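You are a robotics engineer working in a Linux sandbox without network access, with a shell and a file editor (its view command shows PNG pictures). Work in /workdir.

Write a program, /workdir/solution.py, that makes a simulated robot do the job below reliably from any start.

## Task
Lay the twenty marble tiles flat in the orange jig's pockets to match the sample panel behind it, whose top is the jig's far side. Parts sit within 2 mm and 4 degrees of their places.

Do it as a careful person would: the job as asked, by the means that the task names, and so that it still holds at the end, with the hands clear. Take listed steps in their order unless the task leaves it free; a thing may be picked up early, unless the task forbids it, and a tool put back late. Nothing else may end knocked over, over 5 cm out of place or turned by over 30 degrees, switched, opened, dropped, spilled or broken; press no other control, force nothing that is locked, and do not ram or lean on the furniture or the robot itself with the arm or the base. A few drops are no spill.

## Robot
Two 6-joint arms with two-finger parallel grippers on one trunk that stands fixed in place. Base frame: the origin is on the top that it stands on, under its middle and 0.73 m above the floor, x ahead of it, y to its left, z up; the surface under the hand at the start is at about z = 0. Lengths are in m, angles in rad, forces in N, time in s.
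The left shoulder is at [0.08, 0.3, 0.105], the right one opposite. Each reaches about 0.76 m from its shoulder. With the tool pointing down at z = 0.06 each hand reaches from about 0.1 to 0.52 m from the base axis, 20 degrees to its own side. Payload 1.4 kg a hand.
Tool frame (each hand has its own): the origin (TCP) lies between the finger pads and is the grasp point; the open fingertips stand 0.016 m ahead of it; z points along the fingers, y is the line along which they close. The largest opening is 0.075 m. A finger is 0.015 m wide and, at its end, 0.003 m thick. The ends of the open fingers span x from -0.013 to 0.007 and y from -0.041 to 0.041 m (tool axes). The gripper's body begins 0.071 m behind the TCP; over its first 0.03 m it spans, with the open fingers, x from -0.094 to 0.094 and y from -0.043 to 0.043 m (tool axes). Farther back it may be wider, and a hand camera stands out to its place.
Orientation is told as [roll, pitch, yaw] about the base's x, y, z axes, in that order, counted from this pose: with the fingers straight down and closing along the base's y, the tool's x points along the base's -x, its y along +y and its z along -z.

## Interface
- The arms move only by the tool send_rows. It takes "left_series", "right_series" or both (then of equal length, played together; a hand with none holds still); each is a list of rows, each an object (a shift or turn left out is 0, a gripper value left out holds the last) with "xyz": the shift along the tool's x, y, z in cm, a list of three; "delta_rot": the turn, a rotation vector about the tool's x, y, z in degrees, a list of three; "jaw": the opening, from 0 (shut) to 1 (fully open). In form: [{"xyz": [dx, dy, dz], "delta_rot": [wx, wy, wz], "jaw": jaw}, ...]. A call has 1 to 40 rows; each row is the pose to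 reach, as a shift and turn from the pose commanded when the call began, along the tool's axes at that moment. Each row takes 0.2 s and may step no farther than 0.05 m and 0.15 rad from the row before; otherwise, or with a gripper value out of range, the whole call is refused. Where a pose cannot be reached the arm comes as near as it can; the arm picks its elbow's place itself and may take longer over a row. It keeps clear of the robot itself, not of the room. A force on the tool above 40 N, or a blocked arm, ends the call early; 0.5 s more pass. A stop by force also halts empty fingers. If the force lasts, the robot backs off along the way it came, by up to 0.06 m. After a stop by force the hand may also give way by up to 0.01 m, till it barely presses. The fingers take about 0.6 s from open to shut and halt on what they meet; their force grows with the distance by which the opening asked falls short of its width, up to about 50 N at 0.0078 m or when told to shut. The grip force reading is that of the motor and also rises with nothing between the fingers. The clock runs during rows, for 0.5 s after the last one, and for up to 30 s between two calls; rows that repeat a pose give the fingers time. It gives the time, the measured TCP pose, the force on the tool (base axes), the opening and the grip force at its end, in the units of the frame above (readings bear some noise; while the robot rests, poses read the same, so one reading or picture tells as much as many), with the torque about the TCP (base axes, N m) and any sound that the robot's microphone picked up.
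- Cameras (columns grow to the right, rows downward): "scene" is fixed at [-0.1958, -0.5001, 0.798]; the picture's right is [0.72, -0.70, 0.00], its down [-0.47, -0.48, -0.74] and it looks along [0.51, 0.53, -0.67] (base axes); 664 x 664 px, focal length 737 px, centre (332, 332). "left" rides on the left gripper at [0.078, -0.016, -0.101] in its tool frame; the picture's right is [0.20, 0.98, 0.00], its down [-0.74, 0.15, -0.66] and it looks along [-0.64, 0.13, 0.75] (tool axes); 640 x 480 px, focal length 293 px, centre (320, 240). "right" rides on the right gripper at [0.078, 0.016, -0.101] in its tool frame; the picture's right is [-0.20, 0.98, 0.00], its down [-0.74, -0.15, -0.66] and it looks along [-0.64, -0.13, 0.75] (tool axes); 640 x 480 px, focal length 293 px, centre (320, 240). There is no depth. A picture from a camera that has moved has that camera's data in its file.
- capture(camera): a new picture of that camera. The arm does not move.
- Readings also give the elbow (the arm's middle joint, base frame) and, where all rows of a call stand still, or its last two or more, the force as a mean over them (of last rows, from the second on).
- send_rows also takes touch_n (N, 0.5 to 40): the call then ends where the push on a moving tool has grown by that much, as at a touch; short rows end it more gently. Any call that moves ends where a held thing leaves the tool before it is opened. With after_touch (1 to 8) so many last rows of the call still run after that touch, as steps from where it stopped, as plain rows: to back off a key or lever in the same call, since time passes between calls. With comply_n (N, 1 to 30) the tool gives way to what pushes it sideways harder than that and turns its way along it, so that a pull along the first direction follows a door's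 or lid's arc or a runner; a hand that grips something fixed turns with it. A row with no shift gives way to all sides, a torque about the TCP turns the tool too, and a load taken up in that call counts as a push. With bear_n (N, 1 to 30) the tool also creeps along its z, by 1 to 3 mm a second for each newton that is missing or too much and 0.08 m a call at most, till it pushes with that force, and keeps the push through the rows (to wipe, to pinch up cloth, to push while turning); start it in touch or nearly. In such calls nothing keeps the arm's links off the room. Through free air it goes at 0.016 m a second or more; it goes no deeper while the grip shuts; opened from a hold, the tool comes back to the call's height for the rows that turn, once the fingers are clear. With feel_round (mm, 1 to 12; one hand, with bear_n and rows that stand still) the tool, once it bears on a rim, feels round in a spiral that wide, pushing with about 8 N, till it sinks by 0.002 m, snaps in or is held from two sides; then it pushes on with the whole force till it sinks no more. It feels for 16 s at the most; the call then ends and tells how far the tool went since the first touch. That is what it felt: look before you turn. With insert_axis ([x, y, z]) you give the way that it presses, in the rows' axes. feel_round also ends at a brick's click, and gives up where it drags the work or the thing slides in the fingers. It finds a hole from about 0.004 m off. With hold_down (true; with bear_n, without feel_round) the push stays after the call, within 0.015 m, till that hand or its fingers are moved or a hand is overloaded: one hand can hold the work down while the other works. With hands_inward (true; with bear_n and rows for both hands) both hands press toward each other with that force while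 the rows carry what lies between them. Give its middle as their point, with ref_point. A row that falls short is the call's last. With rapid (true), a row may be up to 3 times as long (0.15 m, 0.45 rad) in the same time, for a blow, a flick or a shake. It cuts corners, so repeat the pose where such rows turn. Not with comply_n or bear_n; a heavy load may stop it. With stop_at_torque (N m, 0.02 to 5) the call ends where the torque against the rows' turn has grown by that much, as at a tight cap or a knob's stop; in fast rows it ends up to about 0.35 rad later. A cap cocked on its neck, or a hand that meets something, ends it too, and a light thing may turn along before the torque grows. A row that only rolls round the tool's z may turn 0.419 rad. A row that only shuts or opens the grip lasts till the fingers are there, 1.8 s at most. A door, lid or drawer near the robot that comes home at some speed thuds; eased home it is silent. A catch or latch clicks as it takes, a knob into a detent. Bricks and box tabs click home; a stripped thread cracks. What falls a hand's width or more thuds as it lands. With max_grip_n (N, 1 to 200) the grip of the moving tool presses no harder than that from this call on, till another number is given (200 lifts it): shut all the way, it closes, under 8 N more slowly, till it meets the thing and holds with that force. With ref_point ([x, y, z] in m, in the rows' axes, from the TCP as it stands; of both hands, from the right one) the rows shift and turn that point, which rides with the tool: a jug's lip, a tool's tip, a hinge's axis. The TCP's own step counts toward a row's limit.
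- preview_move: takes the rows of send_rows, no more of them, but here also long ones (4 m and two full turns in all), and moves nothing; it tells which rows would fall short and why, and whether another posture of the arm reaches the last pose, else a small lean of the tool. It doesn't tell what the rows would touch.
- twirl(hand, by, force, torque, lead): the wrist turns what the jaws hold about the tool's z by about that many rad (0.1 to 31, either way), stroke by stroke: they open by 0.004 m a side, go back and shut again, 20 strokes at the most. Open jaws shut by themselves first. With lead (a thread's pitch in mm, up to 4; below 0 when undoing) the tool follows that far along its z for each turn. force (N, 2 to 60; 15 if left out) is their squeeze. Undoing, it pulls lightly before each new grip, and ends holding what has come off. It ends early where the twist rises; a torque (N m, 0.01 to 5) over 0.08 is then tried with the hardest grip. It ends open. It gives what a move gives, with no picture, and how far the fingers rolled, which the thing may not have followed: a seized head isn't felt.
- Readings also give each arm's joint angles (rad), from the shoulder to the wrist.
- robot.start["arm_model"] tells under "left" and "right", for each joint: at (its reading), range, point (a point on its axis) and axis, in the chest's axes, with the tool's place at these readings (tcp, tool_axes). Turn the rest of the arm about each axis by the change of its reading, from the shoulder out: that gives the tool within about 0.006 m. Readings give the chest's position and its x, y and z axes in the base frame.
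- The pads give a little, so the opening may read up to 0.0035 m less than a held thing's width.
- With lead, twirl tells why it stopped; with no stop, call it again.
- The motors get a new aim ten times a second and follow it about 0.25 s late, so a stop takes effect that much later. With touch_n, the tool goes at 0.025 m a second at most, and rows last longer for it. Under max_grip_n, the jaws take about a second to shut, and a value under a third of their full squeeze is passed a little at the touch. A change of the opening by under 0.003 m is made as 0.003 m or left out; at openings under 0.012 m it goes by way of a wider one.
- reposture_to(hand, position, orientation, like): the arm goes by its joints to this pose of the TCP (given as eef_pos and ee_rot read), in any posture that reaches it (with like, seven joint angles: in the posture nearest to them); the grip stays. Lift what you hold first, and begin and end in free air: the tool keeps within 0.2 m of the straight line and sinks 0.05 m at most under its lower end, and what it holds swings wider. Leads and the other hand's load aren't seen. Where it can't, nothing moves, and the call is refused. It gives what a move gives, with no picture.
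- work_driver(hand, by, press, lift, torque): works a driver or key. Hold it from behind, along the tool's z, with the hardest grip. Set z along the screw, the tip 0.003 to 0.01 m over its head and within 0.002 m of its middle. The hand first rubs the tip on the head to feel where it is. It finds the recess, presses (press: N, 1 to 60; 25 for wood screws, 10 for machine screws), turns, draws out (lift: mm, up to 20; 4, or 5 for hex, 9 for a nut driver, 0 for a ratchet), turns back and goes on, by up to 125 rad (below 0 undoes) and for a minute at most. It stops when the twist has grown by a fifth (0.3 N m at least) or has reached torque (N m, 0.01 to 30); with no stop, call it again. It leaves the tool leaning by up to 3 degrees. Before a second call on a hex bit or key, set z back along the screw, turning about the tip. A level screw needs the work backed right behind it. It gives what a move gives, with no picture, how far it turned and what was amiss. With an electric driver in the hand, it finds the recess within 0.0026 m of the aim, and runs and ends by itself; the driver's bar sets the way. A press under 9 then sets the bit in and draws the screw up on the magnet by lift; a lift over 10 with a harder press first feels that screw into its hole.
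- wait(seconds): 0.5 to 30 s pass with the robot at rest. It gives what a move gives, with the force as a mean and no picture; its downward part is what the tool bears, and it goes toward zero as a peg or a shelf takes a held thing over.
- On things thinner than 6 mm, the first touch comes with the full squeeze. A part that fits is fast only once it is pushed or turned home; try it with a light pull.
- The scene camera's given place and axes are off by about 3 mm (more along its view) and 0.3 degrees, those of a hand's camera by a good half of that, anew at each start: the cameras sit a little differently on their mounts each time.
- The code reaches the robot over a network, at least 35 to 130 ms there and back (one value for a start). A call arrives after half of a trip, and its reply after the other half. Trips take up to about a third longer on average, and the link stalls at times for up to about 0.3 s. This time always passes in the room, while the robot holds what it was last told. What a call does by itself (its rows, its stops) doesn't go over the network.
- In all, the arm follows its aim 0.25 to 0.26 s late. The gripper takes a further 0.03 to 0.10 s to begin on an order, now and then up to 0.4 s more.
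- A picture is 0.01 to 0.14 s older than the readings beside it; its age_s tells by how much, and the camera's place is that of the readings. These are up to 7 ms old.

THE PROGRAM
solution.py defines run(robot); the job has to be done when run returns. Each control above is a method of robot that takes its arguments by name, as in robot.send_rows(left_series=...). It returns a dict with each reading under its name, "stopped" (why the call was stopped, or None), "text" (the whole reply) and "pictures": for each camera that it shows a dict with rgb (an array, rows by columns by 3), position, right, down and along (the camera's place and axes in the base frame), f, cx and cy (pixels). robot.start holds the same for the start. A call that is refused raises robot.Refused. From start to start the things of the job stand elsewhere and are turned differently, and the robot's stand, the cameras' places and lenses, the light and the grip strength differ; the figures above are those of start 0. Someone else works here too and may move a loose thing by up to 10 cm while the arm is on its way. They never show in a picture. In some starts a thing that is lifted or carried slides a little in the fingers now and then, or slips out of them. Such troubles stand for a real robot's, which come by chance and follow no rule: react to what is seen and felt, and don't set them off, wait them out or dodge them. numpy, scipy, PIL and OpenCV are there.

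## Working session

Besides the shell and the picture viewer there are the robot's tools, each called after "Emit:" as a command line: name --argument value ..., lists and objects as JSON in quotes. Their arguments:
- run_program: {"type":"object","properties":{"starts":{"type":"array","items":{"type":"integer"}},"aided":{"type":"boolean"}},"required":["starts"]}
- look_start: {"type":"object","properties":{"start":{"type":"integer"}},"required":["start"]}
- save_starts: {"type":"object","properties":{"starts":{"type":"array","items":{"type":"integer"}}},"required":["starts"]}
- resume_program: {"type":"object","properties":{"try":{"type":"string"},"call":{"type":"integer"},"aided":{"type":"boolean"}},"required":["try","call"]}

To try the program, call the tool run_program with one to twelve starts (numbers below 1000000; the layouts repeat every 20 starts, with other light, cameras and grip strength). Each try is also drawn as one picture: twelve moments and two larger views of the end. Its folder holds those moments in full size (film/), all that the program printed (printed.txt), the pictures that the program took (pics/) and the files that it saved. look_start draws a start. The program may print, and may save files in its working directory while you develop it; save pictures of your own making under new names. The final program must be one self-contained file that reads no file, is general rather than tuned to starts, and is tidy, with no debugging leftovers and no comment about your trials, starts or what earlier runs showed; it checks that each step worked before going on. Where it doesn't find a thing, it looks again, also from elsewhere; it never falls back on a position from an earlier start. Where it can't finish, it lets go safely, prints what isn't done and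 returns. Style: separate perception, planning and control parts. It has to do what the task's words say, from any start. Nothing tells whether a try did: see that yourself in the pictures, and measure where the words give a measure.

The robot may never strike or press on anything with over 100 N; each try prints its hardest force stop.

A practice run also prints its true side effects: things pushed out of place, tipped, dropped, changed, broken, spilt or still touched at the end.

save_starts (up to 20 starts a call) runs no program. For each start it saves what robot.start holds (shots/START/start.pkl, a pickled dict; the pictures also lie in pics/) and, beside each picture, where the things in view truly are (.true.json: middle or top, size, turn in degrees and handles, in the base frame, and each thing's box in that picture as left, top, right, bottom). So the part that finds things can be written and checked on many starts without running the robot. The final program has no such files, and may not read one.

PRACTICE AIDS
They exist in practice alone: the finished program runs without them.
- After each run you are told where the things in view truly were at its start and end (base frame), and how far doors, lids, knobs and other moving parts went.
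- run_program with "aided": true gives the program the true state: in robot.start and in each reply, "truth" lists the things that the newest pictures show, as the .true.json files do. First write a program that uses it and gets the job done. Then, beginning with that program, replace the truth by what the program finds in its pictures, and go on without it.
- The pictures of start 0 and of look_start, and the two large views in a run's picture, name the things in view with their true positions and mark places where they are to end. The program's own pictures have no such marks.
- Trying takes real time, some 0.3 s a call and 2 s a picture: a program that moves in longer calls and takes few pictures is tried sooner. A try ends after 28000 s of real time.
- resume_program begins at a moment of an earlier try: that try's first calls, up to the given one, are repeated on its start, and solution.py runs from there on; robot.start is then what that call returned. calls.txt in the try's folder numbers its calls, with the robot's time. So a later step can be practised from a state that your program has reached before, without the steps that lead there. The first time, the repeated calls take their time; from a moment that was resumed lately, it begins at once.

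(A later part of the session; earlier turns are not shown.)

Emit:
run_program --starts '[80,81,82,83,84,85,86,87,88,89]'

```text
start 80: the program ran to its end; ended at 904 s after 584 calls; force stops 0; side effects: none; picture: runs/043_start80/film.png
truly, at the start (base frame, m): white marble tile middle [0.227, -0.131, 0.008], turned -68.0 degrees; white marble tile middle [0.368, -0.222, 0.008], turned 147.0 degrees; green marble tile middle [0.298, 0.329, 0.008], turned -26.0 degrees; green marble tile middle [0.288, -0.266, 0.008], turned -105.0 degrees; red marble square middle [0.569, 0.386, 0.008], turned 93.0 degrees; white marble tile middle [0.152, 0.209, 0.008], turned -122.0 degrees; yellow marble square middle [0.161, 0.086, 0.008], turned 0.0 degrees; green marble tile middle [0.36, 0.367, 0.008], turned 91.0 degrees; white marble tile middle [0.171, -0.22, 0.008], turned -69.0 degrees; green marble tile middle [0.218, 0.313, 0.008], turned -73.0 degrees; green marble tile middle [0.385, 0.227, 0.008], turned -88.0 degrees; green marble tile middle [0.353, -0.119, 0.008], turned -100.0 degrees; white marble tile middle [0.286, -0.108, 0.008], turned -78.0 degrees; white marble tile middle [0.44, -0.244, 0.008], turned -89.0 degrees; yellow marble square middle [0.487, 0.235, 0.008], turned 2.0 degrees; green marble tile middle [0.304, 0.247, 0.008], turned -12.0 degrees
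truly, at the end (base frame, m): white marble tile middle [0.272, 0.02, 0.016], turned -90.0 degrees; white marble tile middle [0.332, -0.009, 0.016], turned 90.0 degrees; green marble tile middle [0.334, 0.08, 0.016], turned -90.0 degrees; green marble tile middle [0.379, -0.025, 0.016], turned 0.0 degrees; red marble square middle [0.393, 0.095, 0.016], turned 90.0 degrees; white marble tile middle [0.409, 0.126, 0.016], turned 0.0 degrees; yellow marble square middle [0.302, 0.094, 0.016], turned 0.0 degrees; green marble tile middle [0.318, 0.126, 0.016], turned 0.0 degrees; white marble tile middle [0.363, 0.111, 0.016], turned 90.0 degrees; green marble tile middle [0.273, 0.11, 0.016], turned 90.0 degrees; green marble tile middle [0.363, 0.02, 0.016], turned -90.0 degrees; green marble tile middle [0.424, -0.011, 0.016], turned -90.0 degrees; white marble tile middle [0.378, 0.064, 0.016], turned 0.0 degrees; white marble tile middle [0.288, -0.026, 0.016], turned 180.0 degrees; yellow marble square middle [0.393, 0.004, 0.016], turned 0.0 degrees; green marble tile middle [0.287, 0.065, 0.016], turned 0.0 degrees
All twenty tiles lie in their pockets.

start 81: the program ran to its end; ended at 1023 s after 628 calls; force stops 0; side effects: none; picture: runs/043_start81/film.png
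truly, at the start (base frame, m): white marble tile middle [0.128, -0.171, 0.008], turned 30.0 degrees; white marble tile middle [0.369, -0.381, 0.008], turned -85.0 degrees; green marble tile middle [0.294, 0.257, 0.008], turned -64.0 degrees; green marble tile middle [0.201, -0.257, 0.008], turned -88.0 degrees; red marble square middle [0.499, 0.274, 0.008], turned 108.0 degrees; white marble tile middle [0.226, 0.103, 0.008], turned -71.0 degrees; yellow marble square middle [0.536, -0.264, 0.008], turned -134.0 degrees; green marble tile middle [0.371, 0.274, 0.008], turned -77.0 degrees; white marble tile middle [0.235, -0.365, 0.008], turned -75.0 degrees; green marble tile middle [0.117, 0.176, 0.008], turned -57.0 degrees; green marble tile middle [0.356, 0.128, 0.008], turned -64.0 degrees; green marble tile middle [0.365, -0.226, 0.008], turned -41.0 degrees; white marble tile middle [0.297, -0.205, 0.008], turned -95.0 degrees; white marble tile middle [0.435, -0.354, 0.008], turned -37.0 degrees; yellow marble square middle [0.523, 0.166, 0.008], turned 98.0 degrees; green marble tile middle [0.288, 0.116, 0.008], turned -86.0 degrees
truly, at the end (base frame, m): white marble tile middle [0.273, -0.08, 0.016], turned 90.0 degrees; white marble tile middle [0.333, -0.111, 0.016], turned -90.0 degrees; green marble tile middle [0.272, 0.011, 0.016], turned -90.0 degrees; green marble tile middle [0.424, -0.11, 0.016], turned -90.0 degrees; red marble square middle [0.393, -0.006, 0.016], turned -180.0 degrees; white marble tile middle [0.363, 0.009, 0.016], turned -90.0 degrees; yellow marble square middle [0.393, -0.096, 0.016], turned -180.0 degrees; green marble tile middle [0.318, 0.026, 0.016], turned 180.0 degrees; white marble tile middle [0.288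, -0.125, 0.016], turned 0.0 degrees; green marble tile middle [0.408, -0.065, 0.016], turned 180.0 degrees; green marble tile middle [0.332, -0.019, 0.016], turned -90.0 degrees; green marble tile middle [0.378, -0.126, 0.016], turned 0.0 degrees; white marble tile middle [0.319, -0.065, 0.016], turned -180.0 degrees; white marble tile middle [0.378, -0.034, 0.016], turned 0.0 degrees; yellow marble square middle [0.303, -0.005, 0.016], turned 0.0 degrees; green marble tile middle [0.288, -0.035, 0.016], turned 1.0 degrees
Setback: a green tile isn't where it was
Setback: a white tile slipped out of the fingers
Setback: a green tile slipped out of the fingers
Setback: a white tile slipped out of the fingers
All twenty tiles lie in their pockets.

start 82: the program ran to its end; ended at 1055 s after 652 calls; force stops 0; side effects: none; picture: runs/043_start82/film.png
truly, at the start (base frame, m): white marble tile middle [0.144, 0.059, 0.008], turned -58.0 degrees; white marble tile middle [0.348, -0.15, 0.008], turned -88.0 degrees; green marble tile middle [0.309, 0.437, 0.008], turned -100.0 degrees; green marble tile middle [0.18, -0.043, 0.008], turned -116.0 degrees; red marble square middle [0.375, 0.303, 0.008], turned 168.0 degrees; white marble tile middle [0.234, 0.342, 0.008], turned -39.0 degrees; yellow marble square middle [0.496, 0.116, 0.008], turned -57.0 degrees; green marble tile middle [0.377, 0.456, 0.008], turned -91.0 degrees; white marble tile middle [0.259, -0.15, 0.008], turned -88.0 degrees; green marble tile middle [0.36, 0.374, 0.008], turned -82.0 degrees; green marble tile middle [0.377, -0.05, 0.008], turned -96.0 degrees; white marble tile middle [0.297, -0.022, 0.008], turned -87.0 degrees; white marble tile middle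 [0.434, -0.149, 0.008], turned -178.0 degrees; yellow marble square middle [0.559, 0.372, 0.008], turned 55.0 degrees; green marble tile middle [0.3, 0.32, 0.008], turned -100.0 degrees; red marble square middle [0.572, -0.015, 0.008], turned -104.0 degrees
truly, at the end (base frame, m): white marble tile middle [0.318, 0.136, 0.016], turned 0.0 degrees; white marble tile middle [0.273, 0.12, 0.016], turned 90.0 degrees; green marble tile middle [0.318, 0.226, 0.016], turned 180.0 degrees; green marble tile middle [0.377, 0.075, 0.016], turned 0.0 degrees; red marble square middle [0.393, 0.196, 0.016], turned 180.0 degrees; white marble tile middle [0.364, 0.21, 0.016], turned -90.0 degrees; yellow marble square middle [0.394, 0.104, 0.016], turned -90.0 degrees; green marble tile middle [0.333, 0.181, 0.016], turned -90.0 degrees; white marble tile middle [0.333, 0.089, 0.016], turned 90.0 degrees; green marble tile middle [0.272, 0.21, 0.016], turned 90.0 degrees; green marble tile middle [0.363, 0.12, 0.016], turned -90.0 degrees; green marble tile middle [0.423, 0.09, 0.016], turned -90.0 degrees; white marble tile middle [0.422, 0.18, 0.016], turned -90.0 degrees; white marble tile middle [0.288, 0.074, 0.016], turned 180.0 degrees; yellow marble square middle [0.303, 0.195, 0.016], turned 0.0 degrees; green marble tile middle [0.288, 0.166, 0.016], turned 0.0 degrees
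Setback: a red tile isn't where it was
Setback: the fingers didn't get hold of a white tile
All twenty tiles lie in their pockets.

start 83: the program ran to its end; ended at 1047 s after 622 calls; force stops 0; side effects: none; picture: runs/043_start83/film.png
truly, at the start (base frame, m): white marble tile middle [0.15, -0.015, 0.008], turned -76.0 degrees; white marble tile middle [0.361, -0.278, 0.008], turned -69.0 degrees; green marble tile middle [0.286, 0.352, 0.008], turned -85.0 degrees; green marble tile middle [0.248, -0.142, 0.008], turned -120.0 degrees; red marble square middle [0.561, 0.298, 0.008], turned 111.0 degrees; white marble tile middle [0.239, 0.227, 0.008], turned -130.0 degrees; yellow marble square middle [0.229, -0.274, 0.008], turned -35.0 degrees; green marble tile middle [0.345, 0.398, 0.008], turned -58.0 degrees; white marble tile middle [0.099, -0.169, 0.008], turned 109.0 degrees; green marble tile middle [0.215, 0.328, 0.008], turned -123.0 degrees; green marble tile middle [0.372, 0.228, 0.008], turned -87.0 degrees; green marble tile middle [0.38, -0.17, 0.008], turned -87.0 degrees; white marble tile middle [0.307, -0.161, 0.008], turned 80.0 degrees; white marble tile middle [0.531, -0.18, 0.008], turned -70.0 degrees; yellow marble square middle [0.483, 0.013, 0.008], turned 75.0 degrees; green marble tile middle [0.309, 0.244, 0.008], turned -84.0 degrees
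truly, at the end (base frame, m): white marble tile middle [0.318, 0.035, 0.016], turned 0.0 degrees; white marble tile middle [0.288, -0.025, 0.016], turned -179.0 degrees; green marble tile middle [0.334, 0.08, 0.016], turned 90.0 degrees; green marble tile middle [0.378, -0.025, 0.016], turned 180.0 degrees; red marble square middle [0.393, 0.095, 0.016], turned -180.0 degrees; white marble tile middle [0.408, 0.126, 0.016], turned 180.0 degrees; yellow marble square middle [0.393, 0.005, 0.016], turned 0.0 degrees; green marble tile middle [0.318, 0.125, 0.016], turned 180.0 degrees; white marble tile middle [0.273, 0.021, 0.016], turned 90.0 degrees; green marble tile middle [0.272, 0.11, 0.016], turned 90.0 degrees; green marble tile middle [0.363, 0.021, 0.016], turned -90.0 degrees; green marble tile middle [0.423, -0.01, 0.016], turned -90.0 degrees; white marble tile middle [0.423, 0.08, 0.016], turned 90.0 degrees; white marble tile middle [0.379, 0.066, 0.016], turned 0.0 degrees; yellow marble square middle [0.303, 0.095, 0.016], turned 0.0 degrees; green marble tile middle [0.288, 0.066, 0.016], turned 180.0 degrees
Setback: a white tile slipped out of the fingers
Setback: a red tile slipped out of the fingers
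Setback: the tile has slid too far in the fingers to be laid
All twenty tiles lie in their pockets.

start 84: the program ran to its end; ended at 1068 s after 669 calls; force stops 0; side effects: none; picture: runs/043_start84/film.png
truly, at the start (base frame, m): white marble tile middle [0.172, -0.027, 0.008], turned -88.0 degrees; white marble tile middle [0.367, -0.158, 0.008], turned -97.0 degrees; green marble tile middle [0.301, 0.457, 0.008], turned -101.0 degrees; green marble tile middle [0.299, -0.146, 0.008], turned -112.0 degrees; red marble square middle [0.486, 0.193, 0.008], turned 108.0 degrees; white marble tile middle [0.158, 0.266, 0.008], turned -92.0 degrees; yellow marble square middle [0.444, -0.147, 0.008], turned 90.0 degrees; green marble tile middle [0.355, 0.466, 0.008], turned -81.0 degrees; white marble tile middle [0.116, -0.104, 0.008], turned 153.0 degrees; green marble tile middle [0.232, 0.353, 0.008], turned -36.0 degrees; green marble tile middle [0.355, 0.379, 0.008], turned -90.0 degrees; green marble tile middle [0.373, -0.023, 0.008], turned -95.0 degrees; white marble tile middle [0.303, -0.01, 0.008], turned -4.0 degrees; white marble tile middle [0.503, -0.071, 0.008], turned -91.0 degrees; yellow marble square middle [0.499, 0.37, 0.008], turned -97.0 degrees; green marble tile middle [0.305, 0.309, 0.008], turned -75.0 degrees
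truly, at the end (base frame, m): white marble tile middle [0.319, 0.136, 0.016], turned 180.0 degrees; white marble tile middle [0.288, 0.075, 0.016], turned 0.0 degrees; green marble tile middle [0.273, 0.211, 0.016], turned -90.0 degrees; green marble tile middle [0.378, 0.076, 0.016], turned 0.0 degrees; red marble square middle [0.393, 0.195, 0.016], turned 90.0 degrees; white marble tile middle [0.363, 0.211, 0.016], turned -90.0 degrees; yellow marble square middle [0.393, 0.105, 0.016], turned 0.0 degrees; green marble tile middle [0.318, 0.226, 0.016], turned 180.0 degrees; white marble tile middle [0.272, 0.12, 0.016], turned 90.0 degrees; green marble tile middle [0.288, 0.164, 0.016], turned 0.0 degrees; green marble tile middle [0.333, 0.18, 0.016], turned -90.0 degrees; green marble tile middle [0.424, 0.09, 0.016], turned -90.0 degrees; white marble tile middle [0.378, 0.164, 0.016], turned 0.0 degrees; white marble tile middle [0.333, 0.09, 0.016], turned -90.0 degrees; yellow marble square middle [0.303, 0.195, 0.016], turned 180.0 degrees; green marble tile middle [0.364, 0.12, 0.016], turned -90.0 degrees
Setback: a white tile isn't where it was
Setback: the tile has slid too far in the fingers to be laid
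All twenty tiles lie in their pockets.

start 85: the program ran to its end; ended at 879 s after 557 calls; force stops 0; side effects: none; picture: runs/043_start85/film.png
truly, at the start (base frame, m): white marble tile middle [0.134, -0.17, 0.008], turned 61.0 degrees; white marble tile middle [0.374, -0.354, 0.008], turned -70.0 degrees; green marble tile middle [0.311, 0.259, 0.008], turned -112.0 degrees; green marble tile middle [0.203, -0.202, 0.008], turned -64.0 degrees; red marble square middle [0.523, 0.211, 0.008], turned 9.0 degrees; white marble tile middle [0.157, 0.067, 0.008], turned -91.0 degrees; yellow marble square middle [0.586, -0.249, 0.008], turned -77.0 degrees; green marble tile middle [0.369, 0.229, 0.008], turned -78.0 degrees; white marble tile middle [0.22, -0.302, 0.008], turned -95.0 degrees; green marble tile middle [0.136, 0.153, 0.008], turned -84.0 degrees; green marble tile middle [0.368, 0.113, 0.008], turned -96.0 degrees; green marble tile middle [0.377, -0.256, 0.008], turned -74.0 degrees; white marble tile middle [0.29, -0.239, 0.008], turned -109.0 degrees; white marble tile middle [0.462, -0.379, 0.008], turned 157.0 degrees; yellow marble square middle [0.255, 0.174, 0.008], turned 5.0 degrees; green marble tile middle [0.208, 0.134, 0.008], turned -96.0 degrees
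truly, at the end (base frame, m): white marble tile middle [0.272, -0.081, 0.016], turned 90.0 degrees; white marble tile middle [0.333, -0.11, 0.016], turned -90.0 degrees; green marble tile middle [0.318, 0.026, 0.016], turned -180.0 degrees; green marble tile middle [0.409, -0.064, 0.016], turned 0.0 degrees; red marble square middle [0.393, -0.004, 0.016], turned -90.0 degrees; white marble tile middle [0.363, 0.011, 0.016], turned -90.0 degrees; yellow marble square middle [0.393, -0.095, 0.016], turned -90.0 degrees; green marble tile middle [0.332, -0.02, 0.016], turned -90.0 degrees; white marble tile middle [0.287, -0.126, 0.016], turned 180.0 degrees; green marble tile middle [0.273, 0.011, 0.016], turned -90.0 degrees; green marble tile middle [0.288, -0.034, 0.016], turned 0.0 degrees; green marble tile middle [0.424, -0.111, 0.016], turned -90.0 degrees; white marble tile middle [0.318, -0.065, 0.016], turned -180.0 degrees; white marble tile middle [0.423, -0.019, 0.016], turned -90.0 degrees; yellow marble square middle [0.303, -0.004, 0.016], turned 0.0 degrees; green marble tile middle [0.378, -0.126, 0.016], turned 180.0 degrees
All twenty tiles lie in their pockets.

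start 86: the program ran to its end; ended at 1114 s after 679 calls; force stops 0; side effects: none; picture: runs/043_start86/film.png
truly, at the start (base frame, m): white marble tile middle [0.216, -0.086, 0.008], turned -62.0 degrees; white marble tile middle [0.364, -0.219, 0.008], turned -90.0 degrees; green marble tile middle [0.311, 0.315, 0.008], turned -98.0 degrees; green marble tile middle [0.308, -0.224, 0.008], turned -91.0 degrees; red marble square middle [0.679, 0.236, 0.008], turned -167.0 degrees; white marble tile middle [0.218, 0.18, 0.008], turned -115.0 degrees; yellow marble square middle [0.6, -0.125, 0.008], turned 164.0 degrees; green marble tile middle [0.369, 0.337, 0.008], turned -83.0 degrees; white marble tile middle [0.108, -0.167, 0.008], turned 132.0 degrees; green marble tile middle [0.192, 0.3, 0.008], turned -76.0 degrees; green marble tile middle [0.366, 0.262, 0.008], turned -85.0 degrees; green marble tile middle [0.363, -0.125, 0.008], turned -92.0 degrees; white marble tile middle [0.3, -0.122, 0.008], turned -112.0 degrees; white marble tile middle [0.514, -0.193, 0.008], turned -77.0 degrees; yellow marble square middle [0.495, 0.334, 0.008], turned 0.0 degrees; green marble tile middle [0.29, 0.221, 0.008], turned -93.0 degrees
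truly, at the end (base frame, m): white marble tile middle [0.424, 0.08, 0.016], turned 90.0 degrees; white marble tile middle [0.333, -0.01, 0.016], turned -90.0 degrees; green marble tile middle [0.334, 0.081, 0.016], turned 90.0 degrees; green marble tile middle [0.378, -0.025, 0.016], turned 0.0 degrees; red marble square middle [0.393, 0.095, 0.016], turned 90.0 degrees; white marble tile middle [0.363, 0.11, 0.016], turned 90.0 degrees; yellow marble square middle [0.393, 0.005, 0.016], turned -90.0 degrees; green marble tile middle [0.319, 0.125, 0.016], turned 180.0 degrees; white marble tile middle [0.287, -0.026, 0.016], turned -180.0 degrees; green marble tile middle [0.287, 0.065, 0.016], turned -180.0 degrees; green marble tile middle [0.272, 0.11, 0.016], turned 90.0 degrees; green marble tile middle [0.424, -0.01, 0.016], turned -90.0 degrees; white marble tile middle [0.272, 0.02, 0.016], turned -90.0 degrees; white marble tile middle [0.378, 0.065, 0.016], turned 0.0 degrees; yellow marble square middle [0.303, 0.095, 0.016], turned 0.0 degrees; green marble tile middle [0.363, 0.02, 0.016], turned -91.0 degrees
Setback: a white tile slipped out of the fingers
Setback: a white tile isn't where it was
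Setback: the fingers didn't get hold of a white tile
All twenty tiles lie in their pockets.

start 87: the program ran to its end; ended at 1085 s after 630 calls; force stops 0; side effects: none; picture: runs/043_start87/film.png
truly, at the start (base frame, m): white marble tile middle [0.159, -0.072, 0.008], turned -104.0 degrees; white marble tile middle [0.3, -0.205, 0.008], turned -94.0 degrees; green marble tile middle [0.254, 0.401, 0.008], turned -106.0 degrees; green marble tile middle [0.245, -0.228, 0.008], turned -101.0 degrees; red marble square middle [0.146, 0.116, 0.008], turned -94.0 degrees; white marble tile middle [0.154, 0.285, 0.008], turned -67.0 degrees; yellow marble square middle [0.039, -0.162, 0.008], turned -45.0 degrees; green marble tile middle [0.328, 0.375, 0.008], turned -91.0 degrees; white marble tile middle [0.077, -0.078, 0.008], turned -71.0 degrees; green marble tile middle [0.204, 0.424, 0.008], turned -92.0 degrees; green marble tile middle [0.296, 0.297, 0.008], turned -90.0 degrees; green marble tile middle [0.331, -0.097, 0.008], turned -85.0 degrees; white marble tile middle [0.267, -0.082, 0.008], turned -95.0 degrees; white marble tile middle [0.445, -0.086, 0.008], turned -150.0 degrees; yellow marble square middle [0.413, 0.444, 0.008], turned -24.0 degrees; green marble tile middle [0.215, 0.289, 0.008], turned -81.0 degrees
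truly, at the end (base frame, m): white marble tile middle [0.328, 0.114, 0.016], turned 0.0 degrees; white marble tile middle [0.237, 0.025, 0.016], turned 0.0 degrees; green marble tile middle [0.268, 0.176, 0.016], turned 180.0 degrees; green marble tile middle [0.329, 0.024, 0.016], turned -180.0 degrees; red marble square middle [0.253, 0.055, 0.016], turned -90.0 degrees; white marble tile middle [0.313, 0.161, 0.016], turned -90.0 degrees; yellow marble square middle [0.253, 0.145, 0.016], turned 0.0 degrees; green marble tile middle [0.282, 0.131, 0.016], turned 90.0 degrees; white marble tile middle [0.268, 0.084, 0.016], turned 180.0 degrees; green marble tile middle [0.222, 0.16, 0.016], turned 90.0 degrees; green marble tile middle [0.313, 0.071, 0.016], turned 90.0 degrees; green marble tile middle [0.373, 0.039, 0.016], turned -90.0 degrees; white marble tile middle [0.373, 0.13, 0.016], turned -90.0 degrees; white marble tile middle [0.284, 0.04, 0.016], turned -90.0 degrees; yellow marble square middle [0.343, 0.055, 0.016], turned -91.0 degrees; green marble tile middle [0.238, 0.114, 0.016], turned 0.0 degrees
Setback: a white tile slipped out of the fingers
Setback: the fingers didn't get hold of a white tile
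Setback: a white tile slipped out of the fingers
Setback: a green tile isn't where it was
Setback: the right hand fell short
Setback: there is no room to take a yellow tile this way
Setback: there is no room to take a white tile this way
All twenty tiles lie in their pockets.

start 88: the program ran to its end; ended at 942 s after 591 calls; force stops 0; side effects: none; picture: runs/043_start88/film.png
truly, at the start (base frame, m): white marble tile middle [0.159, -0.093, 0.008], turned 26.0 degrees; white marble tile middle [0.363, -0.296, 0.008], turned -7.0 degrees; green marble tile middle [0.318, 0.302, 0.008], turned -89.0 degrees; green marble tile middle [0.302, -0.298, 0.008], turned -95.0 degrees; red marble square middle [0.581, 0.192, 0.008], turned -132.0 degrees; white marble tile middle [0.17, 0.184, 0.008], turned -117.0 degrees; yellow marble square middle [0.455, -0.198, 0.008], turned 85.0 degrees; green marble tile middle [0.364, 0.268, 0.008], turned -93.0 degrees; white marble tile middle [0.17, -0.244, 0.008], turned 71.0 degrees; green marble tile middle [0.19, 0.301, 0.008], turned -56.0 degrees; green marble tile middle [0.37, 0.184, 0.008], turned -139.0 degrees; green marble tile middle [0.372, -0.211, 0.008], turned -100.0 degrees; white marble tile middle [0.254, -0.217, 0.008], turned -111.0 degrees; white marble tile middle [0.464, -0.297, 0.008], turned -74.0 degrees; yellow marble square middle [0.516, 0.357, 0.008], turned -13.0 degrees; green marble tile middle [0.201, 0.102, 0.008], turned -66.0 degrees
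truly, at the end (base frame, m): white marble tile middle [0.362, 0.06, 0.016], turned -90.0 degrees; white marble tile middle [0.288, -0.076, 0.016], turned 0.0 degrees; green marble tile middle [0.317, 0.075, 0.016], turned 180.0 degrees; green marble tile middle [0.379, -0.075, 0.016], turned 180.0 degrees; red marble square middle [0.393, 0.046, 0.016], turned 180.0 degrees; white marble tile middle [0.424, 0.03, 0.016], turned -90.0 degrees; yellow marble square middle [0.394, -0.045, 0.016], turned 90.0 degrees; green marble tile middle [0.333, 0.03, 0.016], turned 90.0 degrees; white marble tile middle [0.272, -0.03, 0.016], turned 90.0 degrees; green marble tile middle [0.273, 0.061, 0.016], turned -90.0 degrees; green marble tile middle [0.288, 0.016, 0.016], turned 180.0 degrees; green marble tile middle [0.364, -0.03, 0.016], turned -90.0 degrees; white marble tile middle [0.318, -0.016, 0.016], turned 180.0 degrees; white marble tile middle [0.378, 0.015, 0.016], turned -180.0 degrees; yellow marble square middle [0.303, 0.046, 0.016], turned 0.0 degrees; green marble tile middle [0.423, -0.06, 0.016], turned -90.0 degrees
Setback: the tile has slid too far in the fingers to be laid
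All twenty tiles lie in their pockets.

start 89: the program ran to its end; ended at 1113 s after 751 calls; force stops 0; side effects: none; picture: runs/043_start89/film.png
truly, at the start (base frame, m): white marble tile middle [0.498, -0.209, 0.008], turned -87.0 degrees; green marble tile middle [0.312, 0.287, 0.008], turned 72.0 degrees; green marble tile middle [0.301, -0.275, 0.008], turned -93.0 degrees; red marble square middle [0.197, 0.072, 0.008], turned 75.0 degrees; white marble tile middle [0.223, 0.169, 0.008], turned -85.0 degrees; yellow marble square middle [0.486, -0.119, 0.008], turned 143.0 degrees; green marble tile middle [0.483, 0.294, 0.008], turned -101.0 degrees; white marble tile middle [0.25, -0.246, 0.008], turned -79.0 degrees; green marble tile middle [0.133, 0.215, 0.008], turned -87.0 degrees; green marble tile middle [0.365, 0.185, 0.008], turned -50.0 degrees; green marble tile middle [0.361, -0.23, 0.008], turned -90.0 degrees; white marble tile middle [0.305, -0.168, 0.008], turned -172.0 degrees; white marble tile middle [0.434, -0.267, 0.008], turned -93.0 degrees; yellow marble square middle [0.248, 0.314, 0.008], turned 109.0 degrees; green marble tile middle [0.294, 0.179, 0.008], turned -80.0 degrees; red marble square middle [0.109, -0.112, 0.008], turned -176.0 degrees
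truly, at the end (base frame, m): white marble tile middle [0.424, 0.031, 0.016], turned 90.0 degrees; white marble tile middle [0.378, 0.016, 0.016], turned 0.0 degrees; green marble tile middle [0.319, 0.075, 0.016], turned 0.0 degrees; green marble tile middle [0.378, -0.076, 0.016], turned 0.0 degrees; red marble square middle [0.392, 0.045, 0.016], turned 180.0 degrees; white marble tile middle [0.364, 0.06, 0.016], turned -90.0 degrees; yellow marble square middle [0.393, -0.045, 0.016], turned 90.0 degrees; green marble tile middle [0.332, 0.031, 0.016], turned -90.0 degrees; white marble tile middle [0.288, -0.075, 0.016], turned 180.0 degrees; green marble tile middle [0.273, 0.061, 0.016], turned -90.0 degrees; green marble tile middle [0.408, -0.014, 0.016], turned 0.0 degrees; green marble tile middle [0.423, -0.06, 0.016], turned 90.0 degrees; white marble tile middle [0.273, -0.029, 0.016], turned -90.0 degrees; white marble tile middle [0.333, -0.06, 0.016], turned -89.0 degrees; yellow marble square middle [0.302, 0.045, 0.016], turned 90.0 degrees; green marble tile middle [0.288, 0.014, 0.016], turned 0.0 degrees
Setback: a yellow tile isn't where it was
Setback: the held tile can't be made out
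Setback: there is no room to take a green tile this way
All twenty tiles lie in their pockets.
```

```bash
cd /workdir && ls -d runs/043_* && for d in runs/043_*; do echo "== $d"; sort $d/printed.txt | uniq -c | cut -c1-170; done
```

```text
runs/043_start80
runs/043_start81
runs/043_start82
runs/043_start83
runs/043_start84
runs/043_start85
runs/043_start86
runs/043_start87
runs/043_start88
runs/043_start89
== runs/043_start80
      1 All twenty tiles lie in their pockets.
== runs/043_start81
      1 All twenty tiles lie in their pockets.
      1 Setback: a green tile isn't where it was
      1 Setback: a green tile slipped out of the fingers
      2 Setback: a white tile slipped out of the fingers
== runs/043_start82
      1 All twenty tiles lie in their pockets.
      1 Setback: a red tile isn't where it was
      1 Setback: the fingers didn't get hold of a white tile
== runs/043_start83
      1 All twenty tiles lie in their pockets.
      1 Setback: a red tile slipped out of the fingers
      1 Setback: a white tile slipped out of the fingers
      1 Setback: the tile has slid too far in the fingers to be laid
== runs/043_start84
      1 All twenty tiles lie in their pockets.
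      1 Setback: a white tile isn't where it was
      1 Setback: the tile has slid too far in the fingers to be laid
== runs/043_start85
      1 All twenty tiles lie in their pockets.
== runs/043_start86
      1 All twenty tiles lie in their pockets.
      1 Setback: a white tile isn't where it was
      1 Setback: a white tile slipped out of the fingers
      1 Setback: the fingers didn't get hold of a white tile
== runs/043_start87
      1 All twenty tiles lie in their pockets.
      1 Setback: a green tile isn't where it was
      2 Setback: a white tile slipped out of the fingers
      1 Setback: the fingers didn't get hold of a white tile
      1 Setback: the right hand fell short
      1 Setback: there is no room to take a white tile this way
      1 Setback: there is no room to take a yellow tile this way
== runs/043_start88
      1 All twenty tiles lie in their pockets.
      1 Setback: the tile has slid too far in the fingers to be laid
== runs/043_start89
      1 All twenty tiles lie in their pockets.
      1 Setback: a yellow tile isn't where it was
      1 Setback: the held tile can't be made out
      1 Setback: there is no room to take a green tile this way
```

```bash
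cd /workdir && cat > fin2.py <<'EOF'
# last close picture of the full jig for each try of a run, two per try
import sys,glob,cv2,numpy as np
ims=[]
for d in sorted(glob.glob('runs/%03d_*'%int(sys.argv[1])))[int(sys.argv[2]):int(sys.argv[3])]:
    fs=sorted((f for f in glob.glob(d+'/pics/*.png') if 'scene' not in f),key=lambda f:int(f.split('/')[-1].split('_')[0]))[-3:]
    for f in fs:
        im=cv2.imread(f)[:360,80:560].copy(); cv2.putText(im,d[5:],(5,20),0,.7,(255,0,255),2); ims.append(im)
cv2.imwrite(sys.argv[4],np.vstack([np.hstack(ims[i:i+3]) for i in range(0,len(ims),3)]))
EOF
python fin2.py 43 0 5 v/a.png; python fin2.py 43 5 10 v/b.png; ls -la v/a.png v/b.png
```

```text
-rw-r--r-- 1 agent agent 3974463 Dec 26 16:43 v/a.png
-rw-r--r-- 1 agent agent 3908214 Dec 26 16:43 v/b.png
```

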